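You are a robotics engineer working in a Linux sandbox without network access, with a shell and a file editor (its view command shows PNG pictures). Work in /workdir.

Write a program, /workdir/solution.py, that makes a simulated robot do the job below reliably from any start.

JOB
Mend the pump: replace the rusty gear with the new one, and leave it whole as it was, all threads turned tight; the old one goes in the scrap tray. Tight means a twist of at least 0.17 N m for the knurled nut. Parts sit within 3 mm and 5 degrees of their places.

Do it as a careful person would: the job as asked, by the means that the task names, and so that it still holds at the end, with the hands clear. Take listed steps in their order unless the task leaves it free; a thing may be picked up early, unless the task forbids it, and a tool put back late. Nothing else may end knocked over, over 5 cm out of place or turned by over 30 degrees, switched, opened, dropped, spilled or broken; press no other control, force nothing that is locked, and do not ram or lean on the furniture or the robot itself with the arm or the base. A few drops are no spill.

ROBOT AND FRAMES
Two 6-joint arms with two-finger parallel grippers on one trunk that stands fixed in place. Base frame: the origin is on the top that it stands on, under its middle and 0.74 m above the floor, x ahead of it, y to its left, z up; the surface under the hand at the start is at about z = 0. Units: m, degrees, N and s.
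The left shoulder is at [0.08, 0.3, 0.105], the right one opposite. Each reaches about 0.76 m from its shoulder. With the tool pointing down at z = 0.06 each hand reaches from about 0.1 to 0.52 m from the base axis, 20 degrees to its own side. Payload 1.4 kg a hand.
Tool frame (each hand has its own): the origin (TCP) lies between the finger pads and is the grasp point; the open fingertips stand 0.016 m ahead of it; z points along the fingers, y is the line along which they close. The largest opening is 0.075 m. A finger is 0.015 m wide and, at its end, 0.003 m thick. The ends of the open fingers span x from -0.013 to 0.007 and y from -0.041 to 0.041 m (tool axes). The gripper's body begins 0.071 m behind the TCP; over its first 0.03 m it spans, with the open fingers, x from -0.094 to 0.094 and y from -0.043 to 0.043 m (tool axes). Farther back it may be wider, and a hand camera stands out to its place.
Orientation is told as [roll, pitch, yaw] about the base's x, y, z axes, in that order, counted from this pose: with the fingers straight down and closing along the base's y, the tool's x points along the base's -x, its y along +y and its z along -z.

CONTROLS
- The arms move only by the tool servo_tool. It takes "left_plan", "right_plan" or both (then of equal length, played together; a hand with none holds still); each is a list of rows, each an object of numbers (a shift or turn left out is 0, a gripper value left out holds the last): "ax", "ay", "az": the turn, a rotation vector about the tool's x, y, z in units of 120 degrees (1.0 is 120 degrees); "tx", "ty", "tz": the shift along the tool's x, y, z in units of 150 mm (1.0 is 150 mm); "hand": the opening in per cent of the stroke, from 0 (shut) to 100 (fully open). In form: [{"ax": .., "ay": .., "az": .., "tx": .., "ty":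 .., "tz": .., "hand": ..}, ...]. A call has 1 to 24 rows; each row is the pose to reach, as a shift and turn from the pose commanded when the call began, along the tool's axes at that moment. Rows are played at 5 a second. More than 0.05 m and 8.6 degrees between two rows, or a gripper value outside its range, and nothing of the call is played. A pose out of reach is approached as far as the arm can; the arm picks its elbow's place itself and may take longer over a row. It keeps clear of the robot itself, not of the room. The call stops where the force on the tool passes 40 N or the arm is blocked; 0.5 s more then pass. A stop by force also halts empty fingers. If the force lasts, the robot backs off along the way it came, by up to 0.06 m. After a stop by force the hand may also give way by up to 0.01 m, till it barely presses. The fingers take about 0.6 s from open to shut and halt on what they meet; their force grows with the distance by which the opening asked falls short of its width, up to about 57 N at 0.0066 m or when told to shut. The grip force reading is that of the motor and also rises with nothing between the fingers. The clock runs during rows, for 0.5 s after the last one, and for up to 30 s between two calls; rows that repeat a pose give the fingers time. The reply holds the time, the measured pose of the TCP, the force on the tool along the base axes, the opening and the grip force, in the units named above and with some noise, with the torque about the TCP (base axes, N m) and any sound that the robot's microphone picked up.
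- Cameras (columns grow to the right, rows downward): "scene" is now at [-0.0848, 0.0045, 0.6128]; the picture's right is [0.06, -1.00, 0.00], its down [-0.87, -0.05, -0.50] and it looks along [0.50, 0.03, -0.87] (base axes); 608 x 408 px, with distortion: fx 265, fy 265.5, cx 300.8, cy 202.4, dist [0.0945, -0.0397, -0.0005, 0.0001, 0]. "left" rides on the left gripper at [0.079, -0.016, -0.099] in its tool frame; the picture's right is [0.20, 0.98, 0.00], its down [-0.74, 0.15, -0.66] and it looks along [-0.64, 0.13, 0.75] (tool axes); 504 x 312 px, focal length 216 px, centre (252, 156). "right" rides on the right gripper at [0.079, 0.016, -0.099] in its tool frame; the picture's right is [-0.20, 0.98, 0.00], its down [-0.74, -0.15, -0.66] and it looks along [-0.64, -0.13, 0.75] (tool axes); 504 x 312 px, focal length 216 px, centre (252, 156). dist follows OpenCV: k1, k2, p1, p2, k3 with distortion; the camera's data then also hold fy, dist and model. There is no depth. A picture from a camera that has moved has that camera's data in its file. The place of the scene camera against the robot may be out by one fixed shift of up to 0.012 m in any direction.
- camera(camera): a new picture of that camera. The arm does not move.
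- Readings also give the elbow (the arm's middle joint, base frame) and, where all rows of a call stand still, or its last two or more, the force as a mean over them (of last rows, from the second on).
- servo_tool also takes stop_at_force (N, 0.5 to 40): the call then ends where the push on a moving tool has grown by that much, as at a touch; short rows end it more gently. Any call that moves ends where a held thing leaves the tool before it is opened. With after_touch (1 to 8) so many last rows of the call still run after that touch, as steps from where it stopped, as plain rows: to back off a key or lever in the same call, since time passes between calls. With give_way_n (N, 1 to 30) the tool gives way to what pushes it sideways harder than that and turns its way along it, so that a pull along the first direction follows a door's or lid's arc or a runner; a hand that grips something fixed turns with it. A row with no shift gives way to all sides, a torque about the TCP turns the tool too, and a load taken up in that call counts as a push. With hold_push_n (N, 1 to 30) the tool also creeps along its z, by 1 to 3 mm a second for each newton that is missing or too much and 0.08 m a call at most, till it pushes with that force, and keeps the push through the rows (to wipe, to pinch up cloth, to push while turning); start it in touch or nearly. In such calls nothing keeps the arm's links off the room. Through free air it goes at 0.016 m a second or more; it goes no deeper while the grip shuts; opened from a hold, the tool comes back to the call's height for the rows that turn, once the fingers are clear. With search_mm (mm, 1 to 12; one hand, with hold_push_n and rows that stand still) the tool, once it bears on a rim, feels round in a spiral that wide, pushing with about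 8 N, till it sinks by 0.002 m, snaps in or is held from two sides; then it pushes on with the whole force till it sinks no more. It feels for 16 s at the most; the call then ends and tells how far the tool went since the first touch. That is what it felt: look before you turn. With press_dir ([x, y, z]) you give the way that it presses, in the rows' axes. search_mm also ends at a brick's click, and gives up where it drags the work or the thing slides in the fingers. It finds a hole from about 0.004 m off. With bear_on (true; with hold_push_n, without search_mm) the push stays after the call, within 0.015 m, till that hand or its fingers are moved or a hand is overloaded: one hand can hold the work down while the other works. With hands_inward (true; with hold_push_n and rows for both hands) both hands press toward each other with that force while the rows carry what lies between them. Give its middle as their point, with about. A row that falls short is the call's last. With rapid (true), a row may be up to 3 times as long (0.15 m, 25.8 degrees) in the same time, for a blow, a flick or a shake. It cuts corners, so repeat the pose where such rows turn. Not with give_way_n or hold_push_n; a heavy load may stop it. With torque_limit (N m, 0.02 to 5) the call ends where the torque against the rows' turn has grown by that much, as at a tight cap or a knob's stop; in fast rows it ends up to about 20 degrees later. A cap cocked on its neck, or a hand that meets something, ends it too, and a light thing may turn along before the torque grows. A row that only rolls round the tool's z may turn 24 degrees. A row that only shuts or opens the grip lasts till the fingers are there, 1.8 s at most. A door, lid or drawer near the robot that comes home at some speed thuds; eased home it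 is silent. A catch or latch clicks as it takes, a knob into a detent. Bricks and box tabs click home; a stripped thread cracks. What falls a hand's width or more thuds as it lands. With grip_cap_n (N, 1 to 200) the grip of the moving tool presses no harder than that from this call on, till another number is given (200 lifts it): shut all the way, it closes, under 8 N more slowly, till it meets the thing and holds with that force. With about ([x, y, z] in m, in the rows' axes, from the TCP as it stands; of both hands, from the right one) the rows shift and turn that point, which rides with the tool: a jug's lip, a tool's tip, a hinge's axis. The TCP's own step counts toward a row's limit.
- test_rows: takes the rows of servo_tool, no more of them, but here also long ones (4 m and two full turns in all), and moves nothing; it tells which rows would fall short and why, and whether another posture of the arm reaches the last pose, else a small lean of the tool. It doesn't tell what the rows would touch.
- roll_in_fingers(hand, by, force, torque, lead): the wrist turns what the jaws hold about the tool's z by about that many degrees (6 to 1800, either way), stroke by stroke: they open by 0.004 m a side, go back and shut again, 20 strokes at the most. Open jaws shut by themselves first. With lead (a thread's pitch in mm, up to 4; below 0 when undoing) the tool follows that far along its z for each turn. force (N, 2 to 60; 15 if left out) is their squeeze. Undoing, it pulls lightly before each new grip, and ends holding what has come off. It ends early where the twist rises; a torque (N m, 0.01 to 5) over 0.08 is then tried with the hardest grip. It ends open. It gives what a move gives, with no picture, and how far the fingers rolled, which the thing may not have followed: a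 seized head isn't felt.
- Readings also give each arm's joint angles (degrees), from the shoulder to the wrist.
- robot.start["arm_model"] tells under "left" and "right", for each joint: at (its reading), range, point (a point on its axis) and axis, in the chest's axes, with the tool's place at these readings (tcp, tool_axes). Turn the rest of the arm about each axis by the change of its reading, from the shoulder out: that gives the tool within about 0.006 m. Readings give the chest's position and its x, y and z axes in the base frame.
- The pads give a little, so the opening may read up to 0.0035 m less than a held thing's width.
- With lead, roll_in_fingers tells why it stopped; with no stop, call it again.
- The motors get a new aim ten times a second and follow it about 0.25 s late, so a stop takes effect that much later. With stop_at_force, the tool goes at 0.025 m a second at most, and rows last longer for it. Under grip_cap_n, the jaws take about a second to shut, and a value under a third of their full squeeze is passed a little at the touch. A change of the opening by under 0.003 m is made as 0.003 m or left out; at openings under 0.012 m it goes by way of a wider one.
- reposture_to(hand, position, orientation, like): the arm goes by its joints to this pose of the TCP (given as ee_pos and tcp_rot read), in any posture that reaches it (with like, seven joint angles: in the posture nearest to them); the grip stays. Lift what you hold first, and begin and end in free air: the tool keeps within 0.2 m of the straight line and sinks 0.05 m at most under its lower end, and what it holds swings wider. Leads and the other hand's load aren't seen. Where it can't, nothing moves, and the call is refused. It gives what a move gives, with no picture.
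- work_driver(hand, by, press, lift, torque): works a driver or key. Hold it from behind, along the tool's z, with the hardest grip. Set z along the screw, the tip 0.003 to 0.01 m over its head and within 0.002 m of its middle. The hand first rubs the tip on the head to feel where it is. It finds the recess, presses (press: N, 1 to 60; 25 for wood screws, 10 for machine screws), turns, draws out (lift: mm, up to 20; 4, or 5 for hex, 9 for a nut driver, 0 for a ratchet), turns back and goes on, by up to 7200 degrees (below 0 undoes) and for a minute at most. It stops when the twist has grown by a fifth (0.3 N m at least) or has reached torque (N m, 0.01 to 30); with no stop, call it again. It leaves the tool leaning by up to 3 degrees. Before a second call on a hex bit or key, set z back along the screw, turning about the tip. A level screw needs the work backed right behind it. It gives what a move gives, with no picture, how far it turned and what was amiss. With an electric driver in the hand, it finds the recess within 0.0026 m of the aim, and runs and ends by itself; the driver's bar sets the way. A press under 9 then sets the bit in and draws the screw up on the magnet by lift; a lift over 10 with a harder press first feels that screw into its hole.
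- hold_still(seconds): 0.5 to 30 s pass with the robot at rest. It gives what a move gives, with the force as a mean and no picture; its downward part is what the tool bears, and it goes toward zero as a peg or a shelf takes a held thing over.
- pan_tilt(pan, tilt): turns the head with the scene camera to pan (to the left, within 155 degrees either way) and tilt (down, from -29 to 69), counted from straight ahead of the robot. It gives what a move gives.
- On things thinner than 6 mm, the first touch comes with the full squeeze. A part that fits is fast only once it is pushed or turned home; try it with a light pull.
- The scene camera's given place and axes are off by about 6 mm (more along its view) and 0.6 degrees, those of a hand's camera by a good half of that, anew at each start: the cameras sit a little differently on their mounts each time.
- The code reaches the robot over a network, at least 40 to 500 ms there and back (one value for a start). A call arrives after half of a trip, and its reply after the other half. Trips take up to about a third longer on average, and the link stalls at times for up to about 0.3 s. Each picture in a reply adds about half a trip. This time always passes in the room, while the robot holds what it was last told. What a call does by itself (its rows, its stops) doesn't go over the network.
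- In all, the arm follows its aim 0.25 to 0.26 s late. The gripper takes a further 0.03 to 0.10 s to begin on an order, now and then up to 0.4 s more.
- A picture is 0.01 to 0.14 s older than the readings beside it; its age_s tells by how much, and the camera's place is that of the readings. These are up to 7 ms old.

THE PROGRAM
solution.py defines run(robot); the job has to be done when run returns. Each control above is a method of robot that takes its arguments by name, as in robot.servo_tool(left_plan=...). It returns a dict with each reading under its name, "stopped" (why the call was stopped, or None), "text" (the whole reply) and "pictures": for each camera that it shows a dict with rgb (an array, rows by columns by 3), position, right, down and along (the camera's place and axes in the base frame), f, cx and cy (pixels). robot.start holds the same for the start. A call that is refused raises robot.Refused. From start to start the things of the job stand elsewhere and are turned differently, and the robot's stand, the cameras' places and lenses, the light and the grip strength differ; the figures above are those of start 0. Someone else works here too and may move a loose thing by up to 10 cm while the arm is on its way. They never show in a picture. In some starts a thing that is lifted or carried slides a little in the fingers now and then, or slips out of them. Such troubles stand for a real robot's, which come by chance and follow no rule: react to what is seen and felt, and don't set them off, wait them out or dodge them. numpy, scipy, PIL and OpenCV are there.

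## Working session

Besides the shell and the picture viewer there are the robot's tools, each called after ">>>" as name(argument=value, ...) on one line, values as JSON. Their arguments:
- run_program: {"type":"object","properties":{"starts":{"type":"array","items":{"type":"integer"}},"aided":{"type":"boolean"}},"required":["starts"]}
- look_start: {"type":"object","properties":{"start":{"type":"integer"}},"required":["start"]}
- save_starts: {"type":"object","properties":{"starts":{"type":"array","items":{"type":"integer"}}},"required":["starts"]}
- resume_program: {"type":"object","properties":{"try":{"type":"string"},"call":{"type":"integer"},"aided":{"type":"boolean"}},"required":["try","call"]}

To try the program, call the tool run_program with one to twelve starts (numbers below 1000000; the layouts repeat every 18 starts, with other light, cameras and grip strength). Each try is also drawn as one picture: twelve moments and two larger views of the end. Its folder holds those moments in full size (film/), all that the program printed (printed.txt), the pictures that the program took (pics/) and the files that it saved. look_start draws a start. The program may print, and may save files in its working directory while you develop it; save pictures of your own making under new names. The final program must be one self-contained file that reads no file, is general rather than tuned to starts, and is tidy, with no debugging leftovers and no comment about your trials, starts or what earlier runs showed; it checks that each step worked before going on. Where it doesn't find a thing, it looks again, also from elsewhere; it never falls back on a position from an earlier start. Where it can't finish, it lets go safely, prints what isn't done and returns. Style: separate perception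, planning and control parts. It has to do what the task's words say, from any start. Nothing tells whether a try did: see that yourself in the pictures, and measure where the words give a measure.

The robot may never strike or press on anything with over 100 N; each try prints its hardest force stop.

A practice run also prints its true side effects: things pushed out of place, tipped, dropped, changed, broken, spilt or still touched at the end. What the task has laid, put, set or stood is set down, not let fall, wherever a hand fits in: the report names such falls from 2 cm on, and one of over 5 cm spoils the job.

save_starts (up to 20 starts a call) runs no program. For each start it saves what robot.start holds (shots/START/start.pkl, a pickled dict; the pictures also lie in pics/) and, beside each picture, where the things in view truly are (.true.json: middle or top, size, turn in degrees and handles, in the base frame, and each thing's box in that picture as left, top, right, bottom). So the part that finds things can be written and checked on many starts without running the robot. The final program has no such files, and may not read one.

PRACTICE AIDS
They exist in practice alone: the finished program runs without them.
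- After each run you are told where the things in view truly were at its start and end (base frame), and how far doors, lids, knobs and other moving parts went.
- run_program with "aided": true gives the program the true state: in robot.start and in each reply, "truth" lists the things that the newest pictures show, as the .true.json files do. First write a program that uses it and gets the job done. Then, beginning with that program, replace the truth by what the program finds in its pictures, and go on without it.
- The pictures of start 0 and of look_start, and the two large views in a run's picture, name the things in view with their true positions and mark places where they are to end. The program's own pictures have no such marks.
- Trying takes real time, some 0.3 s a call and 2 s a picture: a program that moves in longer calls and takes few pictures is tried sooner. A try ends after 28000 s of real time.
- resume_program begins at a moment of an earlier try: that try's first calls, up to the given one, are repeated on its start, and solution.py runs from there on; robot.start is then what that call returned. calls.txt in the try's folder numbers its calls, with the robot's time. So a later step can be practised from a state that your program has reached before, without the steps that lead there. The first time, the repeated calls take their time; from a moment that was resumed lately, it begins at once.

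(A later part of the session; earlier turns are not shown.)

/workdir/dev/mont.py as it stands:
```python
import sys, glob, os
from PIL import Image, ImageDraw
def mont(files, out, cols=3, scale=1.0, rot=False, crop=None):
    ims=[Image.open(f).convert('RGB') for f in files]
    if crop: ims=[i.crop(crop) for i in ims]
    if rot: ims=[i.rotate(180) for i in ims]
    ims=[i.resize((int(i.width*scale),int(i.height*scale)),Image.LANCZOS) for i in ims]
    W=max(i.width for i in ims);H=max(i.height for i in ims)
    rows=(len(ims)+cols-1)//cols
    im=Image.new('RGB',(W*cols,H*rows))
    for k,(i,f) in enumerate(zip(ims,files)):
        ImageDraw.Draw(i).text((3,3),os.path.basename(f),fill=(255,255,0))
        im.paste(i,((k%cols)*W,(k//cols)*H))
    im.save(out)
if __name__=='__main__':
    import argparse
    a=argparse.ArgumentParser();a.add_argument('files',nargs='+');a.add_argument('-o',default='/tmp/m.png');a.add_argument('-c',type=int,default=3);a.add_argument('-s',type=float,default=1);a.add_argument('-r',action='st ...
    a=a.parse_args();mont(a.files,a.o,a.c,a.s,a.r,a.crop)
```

View /tmp/a.png

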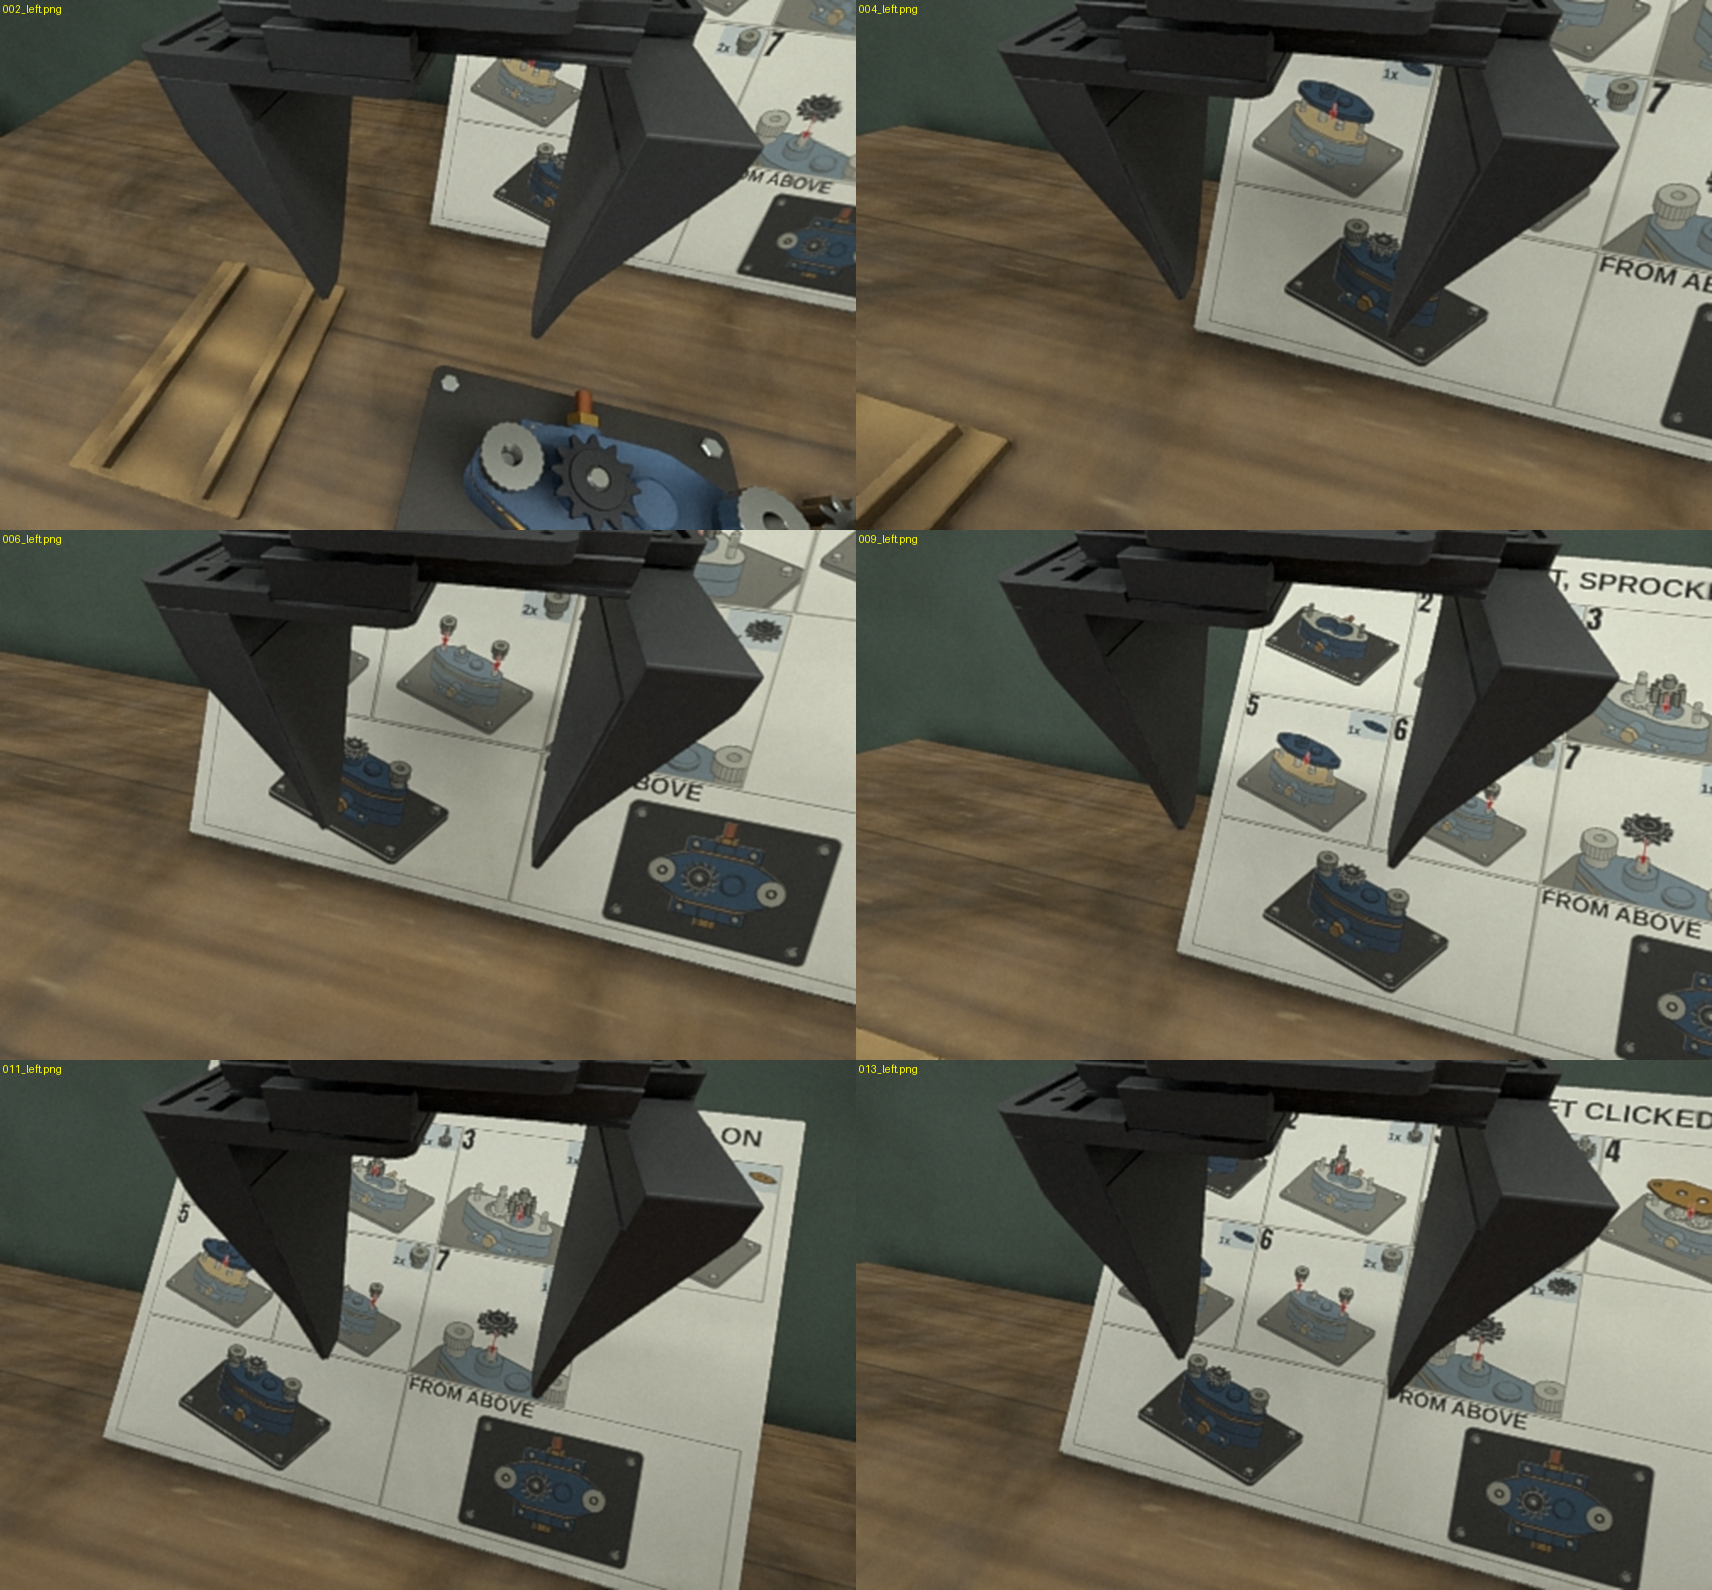

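View /tmp/b.png

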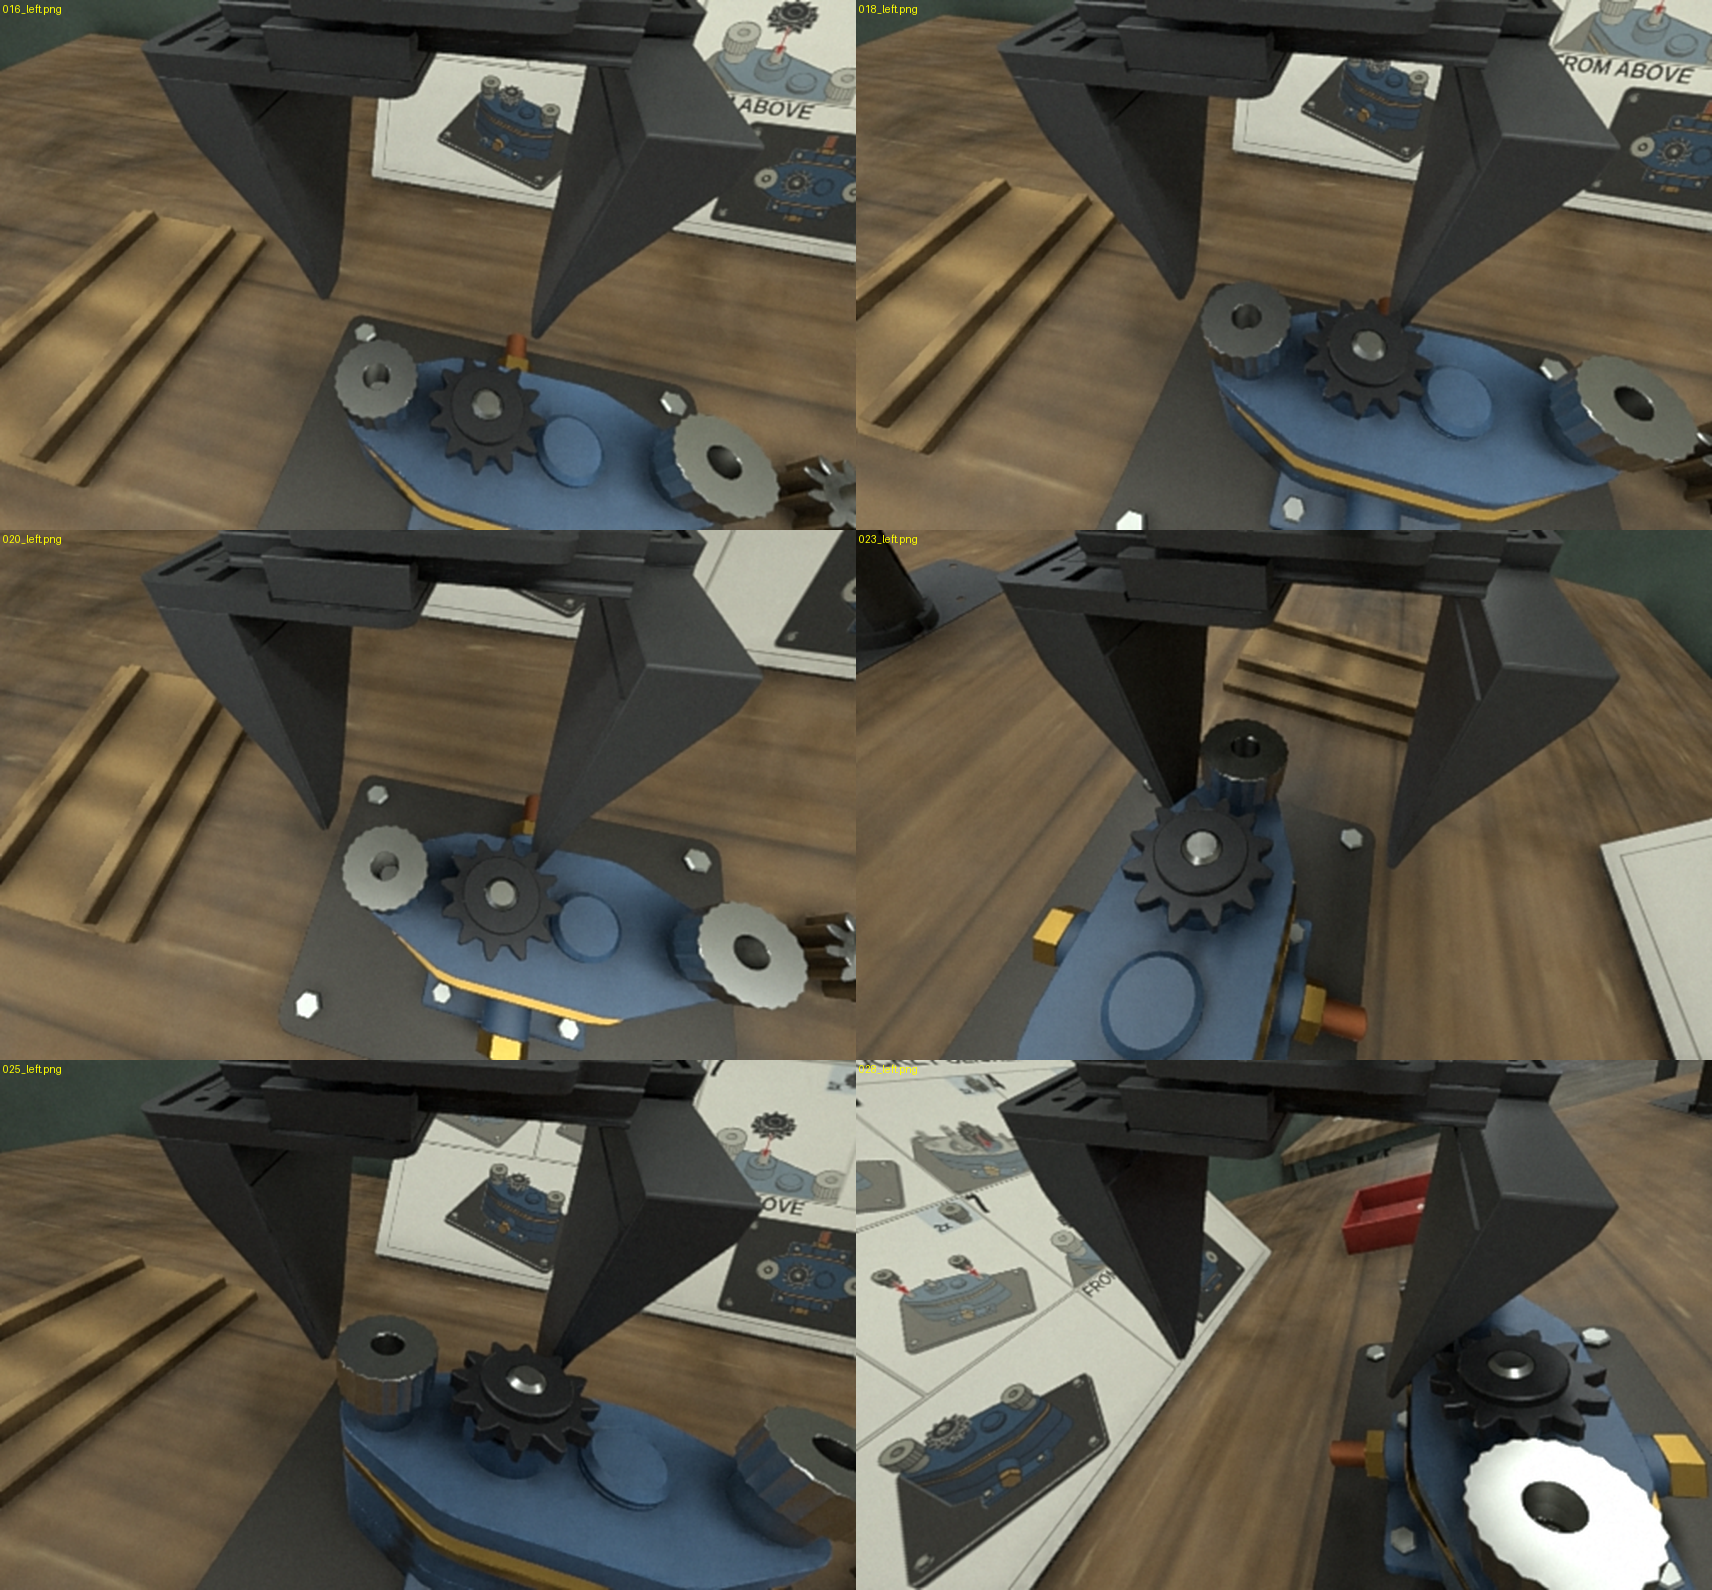

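```bash
cd /workdir
cat > dev/kin.py <<'EOF'
import numpy as np
from scipy.spatial.transform import Rotation as Rot
R0 = np.diag([-1.0, 1.0, -1.0])
def rpy2R(rpy): return Rot.from_euler('xyz', rpy, degrees=True).as_matrix() @ R0
def R2rpy(R): return Rot.from_matrix(R @ R0.T).as_euler('xyz', degrees=True)
def rv2R(v): return Rot.from_rotvec(v).as_matrix()
def R2rv(R): return Rot.from_matrix(R).as_rotvec()
JI = [0, 1, 3, 4, 5, 6]
class Kin:
    def __init__(s, start, side):
        m = start['arm_model'][side]
        chest = np.array([0, 0, 0.105])
        s.at = np.radians(np.array(m['at'])[JI]); s.range = np.radians(np.array(m['range'])[JI])
        s.pt = np.array(m['point'])[JI] + chest
        s.ax = np.array(m['axis'])[JI]; s.ax /= np.linalg.norm(s.ax, axis=1)[:, None]
        s.tcp = np.array(m['tcp']) + chest
        s.R = Rot.from_matrix(np.array(m['tool_axes']).T).as_matrix()
    def fk(s, q, jac=False):
        R = np.eye(3); t = np.zeros(3); P = []; A = []
        for i in range(6):
            P.append(R @ s.pt[i] + t); A.append(R @ s.ax[i])
            Ri = rv2R(s.ax[i] * (q[i] - s.at[i]))
            t = t + R @ (s.pt[i] - Ri @ s.pt[i]); R = R @ Ri
        p = R @ s.tcp + t
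        if not jac: return p, R @ s.R
        P = np.array(P); A = np.array(A)
        return p, R @ s.R, np.vstack([np.cross(A, p - P).T, A.T])
    def ik(s, p, R, q):
        q = np.array(q, float)
        for _ in range(40):
            p1, R1, J = s.fk(q, True)
            e = np.r_[p - p1, R2rv(R @ R1.T)]
            if np.abs(e).max() < 1e-7: break
            d = np.linalg.solve(J.T @ J + 1e-6 * np.eye(6), J.T @ e)
            q += d * min(1, 0.4 / np.abs(d).max())
        return q, np.abs(e).max() < 1e-4 and np.all(q > s.range[:, 0]) and np.all(q < s.range[:, 1])
EOF
cat > /tmp/t.py <<'EOF'
import sys; sys.path.insert(0,'/workdir/dev')
from kin import *
import pickle
np.set_printoptions(suppress=True,precision=4,linewidth=150)
st=pickle.load(open('/workdir/shots/2/start.pkl','rb'))
K=Kin(st,'left')
for q,p,r in [([17.0, 22.4,83.9, 73.7, 90.4, 17.2],[0.3728,0.1921,0.0976],[0.4, -0.1, 0.2]),([30.6, 6.5, 109.9, 39.5, 92.3, -59.4],[0.4038,0.1486,0.0853],[22.1, -10.1, -91.5]),([32.4, 53.1,17.3, 86.8, 102.7, 29.5],[0.4907,0.0453,0.1649],[-0.9, -25.8, -0.1])]:
    a,b=K.fk(np.radians(q)); print(a-p,R2rpy(b)-r)
for s in range(18):
    d=pickle.load(open(f'/workdir/shots/{s}/start.pkl','rb'))
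    print(s,d['left_ee_pos'],d['left_tcp_rot'],d['right_ee_pos'],d['right_tcp_rot'],d['left_force'],d['head pan, tilt'],d['pictures']['scene']['position'],d['pictures']['scene']['f'],d['pictures']['left']['f'],d['pictures']['left']['cx'],d['pictures']['left'].get('dist'))
print('max z with tool down vs radius')
for r in np.arange(0.12,0.5,0.03):
    zs=[z for z in np.arange(0,0.3,0.005) if K.ik(np.array([0.06+r,0.3,z]),R0,K.at)[1]]
    print(round(r,2),(round(min(zs),3),round(max(zs),3)) if zs else None)
for s in range(4):
    d=pickle.load(open(f'/workdir/shots/{s}/start.pkl','rb'))
    for side in ['left','right']:
        R=rpy2R(d[side+'_tcp_rot']);c=d['pictures'][side]
        print(side,R.T@(c['position']-d[side+'_ee_pos']),R.T@c['right'],R.T@c['along'])
EOF
python3 /tmp/t.py
```

```text
[-0.0001 -0.0001 -0.0001] [-0.0125 -0.0164 -0.0007]
[-0.0001 -0.0002 -0.0002] [-0.0145 -0.0503  0.0058]
[-0.0003 -0.0002  0.0003] [-0.0131 -0.1168 -0.0186]
0 [0.3968, 0.2943, 0.1132] [-0.6, 1.0, 0.0] [0.3985, -0.2944, 0.1192] [0.5, 1.5, -0.1] [1.0, -0.1, 0.0] [3.4, 60.2] [-0.0848  0.0045  0.6128] 265.0 216.2 252.0 None
1 [0.396, 0.295, 0.1132] [-0.4, 1.2, 0.1] [0.3979, -0.2952, 0.1191] [0.4, 1.6, 0.1] [0.7, -0.2, 0.3] [0.7, 57.5] [-0.0809  0.001   0.6165] 307.2 216.2 252.0 None
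2 [0.3966, 0.2948, 0.1129] [-0.5, 1.0, 0.0] [0.3972, -0.2948, 0.1188] [0.5, 1.7, 0.0] [0.3, -0.5, 0.0] [12.5, 61.6] [-0.0884  0.0158  0.611 ] 235.8 216.2 252.0 None
3 [0.3969, 0.2954, 0.1127] [-0.4, 0.9, 0.0] [0.397, -0.2953, 0.119] [0.4, 1.9, -0.2] [0.3, 0.0, -0.4] [4.6, 53.4] [-0.0759  0.0069  0.6223] 239.8 216.2 252.0 None
4 [0.3969, 0.2948, 0.1085] [-0.5, 0.9, 0.1] [0.3981, -0.2947, 0.1234] [0.5, 0.6, -0.1] [0.1, -0.3, 0.1] [0.8, 60.9] [-0.0857  0.0011  0.6119] 260.7 216.2 252.0 None
5 [0.3976, 0.2956, 0.1193] [-0.3, 0.7, 0.1] [0.3969, -0.295, 0.1186] [0.5, 1.9, -0.1] [-0.5, 0.0, -0.1] [-12.7, 50.4] [-0.0742 -0.0193  0.6268] 261.9 216.2 252.0 None
6 [0.3971, 0.2946, 0.1128] [-0.5, 0.8, 0.1] [0.3967, -0.2952, 0.119] [0.4, 1.9, -0.1] [-0.8, 0.7, -0.6] [14.9, 53.2] [-0.0782  0.0218  0.6226] 239.1 216.2 252.0 None
7 [0.398, 0.2952, 0.1129] [-0.4, 0.7, 0.1] [0.3968, -0.2955, 0.1189] [0.3, 1.9, 0.0] [1.4, 0.5, -0.6] [18.3, 53.2] [-0.0797  0.0267  0.6227] 244.6 216.2 252.0 None
8 [0.3964, 0.2949, 0.1129] [-0.5, 1.1, 0.0] [0.3978, -0.2952, 0.1189] [0.4, 1.6, -0.3] [-0.5, 0.2, -0.5] [4.4, 53.1] [-0.0755  0.0066  0.6228] 295.4 216.2 252.0 None
9 [0.3979, 0.2946, 0.1132] [-0.6, 0.7, 0.2] [0.3991, -0.2952, 0.119] [0.3, 1.4, -0.1] [-0.3, 0.1, -0.5] [-2.2, 44.7] [-0.0658 -0.0036  0.6359] 289.4 216.2 252.0 None
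10 [0.3969, 0.2951, 0.1131] [-0.4, 0.9, 0.1] [0.3972, -0.2955, 0.119] [0.3, 1.8, -0.1] [0.2, -0.3, -0.2] [6.4, 52.6] [-0.0752  0.0096  0.6236] 280.7 216.2 252.0 None
11 [0.3961, 0.2946, 0.1136] [-0.6, 1.2, 0.1] [0.3959, -0.2947, 0.1203] [0.5, 2.0, -0.1] [-0.5, -0.7, 0.5] [-17.0, 42.7] [-0.068  -0.0282  0.6393] 238.3 216.2 252.0 None
12 [0.3964, 0.2948, 0.113] [-0.5, 1.1, 0.0] [0.3972, -0.2947, 0.1193] [0.6, 1.8, 0.0] [0.1, -0.2, 0.1] [5.8, 61.6] [-0.0871  0.0073  0.611 ] 279.5 216.2 252.0 None
13 [0.3972, 0.2944, 0.1125] [-0.5, 0.8, 0.1] [0.3968, -0.2959, 0.1192] [0.3, 1.9, -0.1] [0.7, -0.5, -0.9] [-11.6, 63.5] [-0.0909 -0.0142  0.6087] 258.3 216.2 252.0 None
14 [0.3927, 0.2949, 0.1186] [-0.5, 1.9, 0.0] [0.393, -0.2985, 0.1231] [-0.7, 2.4, 0.0] [0.0, -0.6, 0.4] [-15.1, 59.8] [-0.0868 -0.0197  0.6133] 280.0 216.2 252.0 None
15 [0.398, 0.2946, 0.1123] [-0.4, 0.7, 0.1] [0.3966, -0.2946, 0.1188] [0.6, 1.9, 0.1] [0.1, 0.0, 0.3] [-14.3, 64.2] [-0.0927 -0.0171  0.6077] 271.3 216.2 252.0 None
16 [0.3987, 0.2951, 0.1195] [-0.3, 0.6, 0.1] [0.3975, -0.2954, 0.1189] [0.4, 1.7, -0.3] [-0.2, -0.3, 0.6] [-2.1, 58.9] [-0.0829 -0.0028  0.6145] 296.5 216.2 252.0 None
17 [0.3963, 0.2952, 0.1124] [-0.5, 1.0, 0.1] [0.3971, -0.2946, 0.119] [0.5, 1.8, 0.1] [-0.5, 0.8, -0.9] [-11.7, 56.9] [-0.0818 -0.0162  0.6173] 247.3 216.2 252.0 None
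max z with tool down vs radius
0.12 (np.float64(0.0), np.float64(0.155))
0.15 (np.float64(0.0), np.float64(0.165))
0.18 (np.float64(0.0), np.float64(0.175))
0.21 (np.float64(0.0), np.float64(0.175))
0.24 (np.float64(0.0), np.float64(0.175))
0.27 (np.float64(0.0), np.float64(0.175))
0.3 (np.float64(0.0), np.float64(0.165))
0.33 (np.float64(0.0), np.float64(0.155))
0.36 (np.float64(0.0), np.float64(0.14))
0.39 (np.float64(0.0), np.float64(0.12))
0.42 (np.float64(0.0), np.float64(0.09))
0.45 (np.float64(0.0), np.float64(0.05))
0.48 None
left [ 0.0782 -0.0172 -0.099 ] [ 0.2032  0.9791 -0.0006] [-0.6423  0.1337  0.7547]
right [ 0.0779  0.0158 -0.0997] [-0.2023  0.9793 -0.0006] [-0.6427 -0.1324  0.7545]
left [ 0.0803 -0.0168 -0.0988] [ 0.2028  0.9793 -0.0011] [-0.6431  0.1341  0.7541]
right [ 0.0821  0.0161 -0.0977] [-0.2032  0.9792 -0.0016] [-0.6435 -0.1322  0.754 ]
left [ 0.0795 -0.016  -0.0986] [ 0.2036  0.979  -0.0005] [-0.6424  0.134   0.7546]
right [ 0.0799  0.0162 -0.0998] [-0.2026  0.9792 -0.0004] [-0.6426 -0.1327  0.7546]
left [ 0.0782 -0.0165 -0.0991] [ 0.2028  0.9792 -0.0003] [-0.6424  0.1333  0.7545]
right [ 0.0791  0.0171 -0.099 ] [-0.2026  0.9792  0.0004] [-0.6433 -0.1334  0.7539]
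```

```bash
cd /workdir; cat > dev/rec.py <<'EOF'
import pickle as _pickle
class _Rec:
    def __init__(s, robot):
        s._r = robot; s.start = robot.start; s.Refused = robot.Refused; s.log = [('start', {}, robot.start)]
    def __getattr__(s, name):
        f = getattr(s._r, name)
        def g(**kw):
            r = f(**kw); s.log.append((name, kw, r)); return r
        return g
    def note(s, **kw): s.log.append(('note', kw, {}))
    def save(s): _pickle.dump(s.log, open('log.pkl', 'wb'))
def run(robot):
    rec = _Rec(robot)
    try: main(rec)
    finally: rec.save()
EOF
cat > dev/arm0.py <<'EOF'
class Arm:
    def __init__(s, robot, side):
        s.robot, s.side = robot, side
        s.r = robot.start; s.K = Kin(robot.start, side)
        s.p = s.pos.copy(); s.R = s.rot.copy()
    @property
    def pos(s): return np.array(s.r[s.side+'_ee_pos'])
    @property
    def rot(s): return rpy2R(s.r[s.side+'_tcp_rot'])
    @property
    def q(s): return np.radians(np.array(s.r[s.side+'_joint angles'])[JI])
    def row(s, p, R, hand=None):
        t = s.R.T @ (p - s.p) / 0.15
        a = Rot.from_matrix(s.R.T @ R).as_rotvec(degrees=True) / 120
        d = dict(tx=t[0], ty=t[1], tz=t[2], ax=a[0], ay=a[1], az=a[2])
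        d = {k: float(v) for k, v in d.items()}
        if hand is not None: d['hand'] = float(hand)
        return d
    def play(s, poses, hand=None, **kw):
        s.r = s.robot.servo_tool(**{s.side+'_plan': [s.row(a, b, hand) for a, b in poses]}, **kw)
        if s.r['stopped'] or 'out of reach' in s.r['text']:
            print('STOP', s.r['text']); s.p, s.R = s.pos, s.rot; return False
        s.p, s.R = poses[-1]
        s.robot.note(side=s.side, p=s.p.copy(), R=s.R.copy())
        return True
    def move(s, p=None, R=None, hand=None, step=0.03, astep=8.0, hold=1, **kw):
        p = s.p if p is None else np.array(p, float); R = s.R if R is None else R
        q, ok = s.K.ik(p, R, s.q)
        if not ok or q[3] > np.radians(86.5):
            print('unreachable', p, R2rpy(R), np.degrees(q)); return False
        while True:
            rv = Rot.from_matrix(s.R.T @ R).as_rotvec()
            n = max(1, int(np.ceil(max(np.linalg.norm(p - s.p)/step, np.degrees(np.linalg.norm(rv))/astep))))
            m = min(n, 24-hold)
            poses = [(s.p + (p - s.p)*(i/n), s.R @ Rot.from_rotvec(rv*i/n).as_matrix()) for i in range(1, m+1)]
            if m == n: poses += [poses[-1]]*hold
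            if not s.play(poses, hand, **kw): return False
            if m == n: return True
    def show(s, tag=''):
        qc = s.K.ik(s.p, s.R, s.q)[0]
        print(tag, 'cmd', s.p.round(4), R2rpy(s.R).round(1), 'meas', s.pos, s.r[s.side+'_tcp_rot'], 'F', s.r[s.side+'_force'], 'M', s.r[s.side+'_moment'], 'o', s.r[s.side+'_opening'], s.r[s.side+'_finger_force'], 'dq', np.degrees(qc-s.q).round(2), 't', s.r['clock'])
EOF
cat dev/kin.py dev/arm0.py dev/rec.py > solution.py; cat >> solution.py <<'EOF'
np.set_printoptions(suppress=True, linewidth=200)
def main(robot):
    T = {t['name']: t for t in robot.start['truth']}
    c = np.array(T['pump cover']['centre']); c[2] = 0
    L = Arm(robot, 'left')
    L.move([0.37,0.28,0.135], rpy2R([0,-5,0]))
    def view(d, yaw, lean=0, side=0):
        R = rpy2R([0,0,yaw]) @ rv2R(np.radians([side, lean, 0]))
        if L.move(c + d, R):
            L.show(); robot.camera(camera='left')
    view([0.04,0.0,0.125], 0, -5)
    view([0.06,0.0,0.125], 0, -10)
    view([0.0,0.0,0.125], 0, -10)
    view([0.02,0.04,0.125], 0, -5)
    view([0.02,-0.04,0.125], 0, -10)
    view([0.02,-0.02,0.125], -30, -5)
    view([0.02,-0.02,0.125], -60, -5)
    view([0.0,-0.04,0.125], -90, -5)
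    view([0.0,-0.02,0.125], -90, 0)
    view([0.0,0.0,0.125], -90, 0)
    view([0.0,0.04,0.125], -90, 0)
    view([-0.04,0.0,0.125], -90, 0)
    view([0.04,0.0,0.125], -90, 0)
    view([-0.03,-0.03,0.125], -120, 0)
    view([-0.03,0.0,0.125], -60, 0)
    view([0.0,0.0,0.125], 0, -5)
    view([0.0,0.03,0.125], 40, -5)
    view([0.0,0.04,0.125], 75, 0)
    view([0.0,0.0,0.125], 0, -5)
    view([-0.08,0.0,0.125], 0, -5)
    view([-0.09,0.0,0.05], 0, -20)
    view([-0.09,0.03,0.04], 0, -30)
    view([-0.09,0.0,0.125], 0, -5)
    view([0.0,0.0,0.125], 0, -5)
    for ax in range(3):
        for d in [0.001]*4+[0.002]*3+[-0.001]*4+[-0.002]*3:
            L.move(L.p + np.eye(3)[ax]*d); L.show(str(ax))
EOF
```

```text
(no output)
```

>>> run_program(starts=[2,6], aided=true)

```text
start 2: the program ran to its end; ended at 81 s after 91 calls; force stops 0; side effects: none; picture: runs/003_start2/film.png
truly, at the start (base frame, m): new gear middle [0.362, 0.007, 0.018], turned 58.0 degrees; brass wear plate middle [0.34, 0.15, 0.049], turned -90.0 degrees; pump cover middle [0.34, 0.15, 0.062], turned -90.0 degrees; knurled nut middle [0.34, 0.2, 0.073], turned -90.0 degrees; knurled nut middle [0.34, 0.1, 0.073], turned -90.0 degrees; drive sprocket middle [0.34, 0.165, 0.079], turned -90.0 degrees; scrap tray top [0.36, -0.16, 0.004], turned -90.0 degrees; ribbed rest middle [0.37, 0.385, 0.009], turned -90.0 degrees; scrap tray middle [0.36, -0.16, 0.015], turned -90.0 degrees; leaflet middle [0.632, 0.069, 0.133], turned -91.0 degrees
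truly, at the end (base frame, m): long drive gear middle [0.34, 0.165, 0.056], turned -90.0 degrees; new gear middle [0.362, 0.007, 0.018], turned 58.0 degrees; brass wear plate middle [0.34, 0.15, 0.049], turned -90.0 degrees; pump cover middle [0.34, 0.15, 0.062], turned -90.0 degrees; knurled nut middle [0.34, 0.2, 0.073], turned -90.0 degrees; knurled nut middle [0.34, 0.1, 0.073], turned -90.0 degrees; drive sprocket middle [0.34, 0.165, 0.079], turned -90.0 degrees; scrap tray top [0.36, -0.16, 0.004], turned -90.0 degrees; scrap tray middle [0.36, -0.16, 0.015], turned -90.0 degrees; ribbed rest middle [0.37, 0.385, 0.009], turned -90.0 degrees; leaflet middle [0.632, 0.069, 0.133], turned -91.0 degrees
075 0.0 dq [ 0.17  0.14 -0.34 -0.01 -0.53  0.28] t 68.5
2 cmd [0.34  0.15  0.127] [ 0. -5. -0.] meas [0.34   0.153  0.1253] [0.5, -5.1, -0.1] F [-3.6, 2.4, -2.4] M [0.02, -0.07, -0.02] o 0.075 0.1 dq [ 0.17  0.15 -0.58  0.22 -0.53  0.28] t 69.4
2 cmd [0.34  0.15  0.128] [ 0. -5. -0.] meas [0.3406 0.1526 0.1274] [0.4, -5.3, -0.1] F [-2.9, 2.6, -2.4] M [0.02, -0.1, -0.01] o 0.075 0.1 dq [ 0.17  0.16 -0.32  0.25 -0.53  0.28] t 70.4
2 cmd [0.34  0.15  0.129] [ 0. -5. -0.] meas [0.3407 0.1523 0.1283] [0.4, -5.3, -0.1] F [-3.3, 3.3, -3.2] M [0.0, -0.07, -0.05] o 0.075 0.1 dq [ 0.17  0.17 -0.26  0.28 -0.53  0.28] t 71.4
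2 cmd [0.34  0.15  0.131] [ 0. -5. -0.] meas [0.3406 0.1528 0.1303] [0.5, -5.2, -0.1] F [-3.3, 2.1, -3.0] M [0.04, -0.06, -0.02] o 0.075 0.1 dq [ 0.17  0.19 -0.44  0.24 -0.53  0.28] t 72.3
2 cmd [0.34  0.15  0.133] [ 0. -5. -0.] meas [0.34   0.1528 0.1319] [0.5, -5.1, -0.1] F [-3.3, 2.9, -2.8] M [0.0, -0.09, -0.06] o 0.075 0.0 dq [ 0.17  0.22 -0.53  0.2  -0.53  0.28] t 73.3
2 cmd [0.34  0.15  0.135] [ 0. -5. -0.] meas [0.3394 0.1532 0.1329] [0.5, -5.0, -0.1] F [-3.5, 1.9, -1.9] M [0.05, -0.06, -0.01] o 0.075 0.0 dq [ 0.17  0.25 -0.82  0.37 -0.53  0.28] t 74.3
2 cmd [0.34  0.15  0.134] [ 0. -5. -0.] meas [0.3394 0.153  0.1329] [0.5, -5.1, -0.1] F [-1.5, 0.8, -2.0] M [0.01, -0.05, -0.03] o 0.075 0.0 dq [ 0.17  0.24 -0.57  0.13 -0.53  0.28] t 75.3
2 cmd [0.34  0.15  0.133] [ 0. -5. -0.] meas [0.3395 0.1529 0.1329] [0.5, -5.1, -0.1] F [-1.0, 1.7, -0.7] M [0.06, -0.04, -0.05] o 0.075 0.1 dq [ 0.17  0.22 -0.33  0.   -0.53  0.28] t 76.2
2 cmd [0.34  0.15  0.132] [ 0. -5. -0.] meas [0.3395 0.1529 0.1328] [0.5, -5.1, -0.1] F [-1.6, 0.7, -0.5] M [0.06, -0.04, -0.05] o 0.075 0.1 dq [ 0.17  0.21 -0.08 -0.23 -0.43  0.28] t 77.2
2 cmd [0.34  0.15  0.131] [ 0. -5. -0.] meas [0.3397 0.1527 0.1328] [0.5, -5.1, -0.1] F [0.8, 1.0, 0.4] M [0.04, -0.04, -0.06] o 0.075 0.1 dq [ 0.17  0.19  0.16 -0.46 -0.43  0.28] t 78.2
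2 cmd [0.34  0.15  0.129] [ 0. -5. -0.] meas [0.3408 0.1523 0.1322] [0.4, -5.4, -0.1] F [1.7, 0.0, 1.9] M [0.1, 0.04, -0.04] o 0.075 0.0 dq [ 0.17  0.17  0.54 -0.52 -0.43  0.28] t 79.2
2 cmd [0.34  0.15  0.127] [ 0. -5. -0.] meas [0.3404 0.1523 0.13  ] [0.4, -5.2, -0.1] F [1.4, -0.5, 2.4] M [0.08, 0.04, -0.03] o 0.075 0.1 dq [ 0.17  0.15  0.52 -0.58 -0.43  0.28] t 80.2
2 cmd [0.34  0.15  0.125] [ 0. -5. -0.] meas [0.3413 0.1519 0.1287] [0.3, -5.4, -0.1] F [1.3, -1.1, 1.8] M [0.05, 0.02, -0.03] o 0.075 0.0 dq [ 0.17  0.14  0.7  -0.54 -0.43  0.28] t 81.1

start 6: the program ran to its end; ended at 99 s after 91 calls; force stops 0; side effects: none; picture: runs/003_start6/film.png
truly, at the start (base frame, m): new gear middle [0.287, -0.022, 0.018], turned -128.0 degrees; brass wear plate middle [0.29, 0.15, 0.049], turned -90.0 degrees; pump cover middle [0.29, 0.15, 0.062], turned -90.0 degrees; knurled nut middle [0.29, 0.2, 0.073], turned -90.0 degrees; knurled nut middle [0.29, 0.1, 0.073], turned -90.0 degrees; drive sprocket middle [0.29, 0.165, 0.079], turned -90.0 degrees; scrap tray top [0.31, -0.16, 0.004], turned -90.0 degrees; ribbed rest middle [0.32, 0.385, 0.009], turned -90.0 degrees; leaflet middle [0.519, 0.154, 0.133], turned -90.0 degrees; scrap tray middle [0.31, -0.16, 0.015], turned -90.0 degrees
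truly, at the end (base frame, m): long drive gear middle [0.29, 0.165, 0.056], turned -90.0 degrees; new gear middle [0.287, -0.022, 0.018], turned -128.0 degrees; brass wear plate middle [0.29, 0.15, 0.049], turned -90.0 degrees; pump cover middle [0.29, 0.15, 0.062], turned -90.0 degrees; knurled nut middle [0.29, 0.2, 0.073], turned -90.0 degrees; knurled nut middle [0.29, 0.1, 0.073], turned -90.0 degrees; drive sprocket middle [0.29, 0.165, 0.079], turned -90.0 degrees; scrap tray top [0.31, -0.16, 0.004], turned -90.0 degrees; scrap tray middle [0.31, -0.16, 0.015], turned -90.0 degrees; leaflet middle [0.519, 0.154, 0.133], turned -90.0 degrees; ribbed rest middle [0.32, 0.385, 0.009], turned -90.0 degrees
 0.075 0.0 dq [ 0.46  0.53 -0.73  0.47 -0.5   0.56] t 83.5
2 cmd [0.29  0.15  0.127] [ 0. -5. -0.] meas [0.2909 0.1539 0.1253] [0.4, -5.5, -0.2] F [-3.7, 2.8, -2.5] M [0.03, -0.07, -0.06] o 0.075 0.1 dq [ 0.46  0.54 -0.86  0.7  -0.5   0.56] t 84.6
2 cmd [0.29  0.15  0.128] [ 0. -5. -0.] meas [0.2914 0.1528 0.1268] [0.3, -5.6, -0.1] F [-2.4, 2.8, -1.6] M [0.04, -0.04, -0.06] o 0.075 0.1 dq [ 0.36  0.44 -0.69  0.73 -0.5   0.46] t 85.7
2 cmd [0.29  0.15  0.129] [ 0. -5. -0.] meas [0.2905 0.153  0.1272] [0.4, -5.4, -0.1] F [-3.0, 2.4, -2.3] M [0.0, -0.09, -0.03] o 0.075 0.1 dq [ 0.26  0.44 -0.82  0.66 -0.5   0.36] t 86.9
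2 cmd [0.29  0.15  0.131] [ 0. -5. -0.] meas [0.2911 0.1527 0.1298] [0.3, -5.6, -0.1] F [0.7, 0.1, 0.0] M [0.02, -0.07, -0.07] o 0.075 0.1 dq [ 0.26  0.45 -0.69  0.71 -0.5   0.36] t 88.0
2 cmd [0.29  0.15  0.133] [ 0. -5. -0.] meas [0.2905 0.1533 0.131 ] [0.4, -5.4, -0.1] F [-2.1, 2.4, -3.0] M [0.03, -0.07, -0.05] o 0.075 0.0 dq [ 0.26  0.46 -0.86  0.67 -0.5   0.36] t 89.1
2 cmd [0.29  0.15  0.135] [ 0. -5. -0.] meas [0.2904 0.1529 0.1331] [0.3, -5.4, -0.1] F [-2.6, 1.3, -2.5] M [0.04, -0.07, -0.01] o 0.075 0.1 dq [ 0.26  0.48 -0.83  0.62 -0.5   0.36] t 90.3
2 cmd [0.29  0.15  0.134] [ 0. -5. -0.] meas [0.2904 0.1528 0.1331] [0.3, -5.4, -0.1] F [-2.3, 1.2, -1.6] M [0.04, -0.09, -0.02] o 0.075 0.0 dq [ 0.26  0.47 -0.59  0.39 -0.5   0.36] t 91.4
2 cmd [0.29  0.15  0.133] [ 0. -5. -0.] meas [0.2905 0.1527 0.1331] [0.3, -5.5, -0.1] F [-0.8, 1.9, 0.3] M [0.04, -0.01, -0.06] o 0.075 0.1 dq [ 0.26  0.46 -0.36  0.27 -0.5   0.36] t 92.7
2 cmd [0.29  0.15  0.132] [ 0. -5. -0.] meas [0.2907 0.1527 0.133 ] [0.3, -5.5, -0.1] F [1.0, 1.1, 1.3] M [0.07, 0.01, -0.04] o 0.075 0.0 dq [ 0.26  0.46 -0.12  0.04 -0.5   0.36] t 93.8
2 cmd [0.29  0.15  0.131] [ 0. -5. -0.] meas [0.2913 0.1524 0.133 ] [0.2, -5.6, -0.1] F [1.2, -0.5, 1.4] M [0.02, 0.0, -0.06] o 0.075 0.1 dq [ 0.26  0.45  0.01 -0.09 -0.5   0.36] t 95.0
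2 cmd [0.29  0.15  0.129] [ 0. -5. -0.] meas [0.2916 0.1524 0.1313] [0.2, -5.7, -0.1] F [0.7, 0.1, 1.7] M [0.08, -0.01, -0.02] o 0.075 0.1 dq [ 0.26  0.44  0.18 -0.04 -0.5   0.36] t 96.1
2 cmd [0.29  0.15  0.127] [ 0. -5. -0.] meas [0.2919 0.152  0.1304] [0.1, -5.8, -0.1] F [0.1, 0.7, 1.5] M [0.08, 0.03, -0.04] o 0.075 0.0 dq [ 0.26  0.34  0.44 -0.2  -0.5   0.36] t 97.2
2 cmd [0.29  0.15  0.125] [ 0. -5. -0.] meas [0.291  0.1524 0.1281] [0.2, -5.6, -0.1] F [0.0, -0.1, 1.4] M [0.08, -0.02, -0.02] o 0.075 0.0 dq [ 0.26  0.43  0.39 -0.35 -0.5   0.36] t 98.4
```

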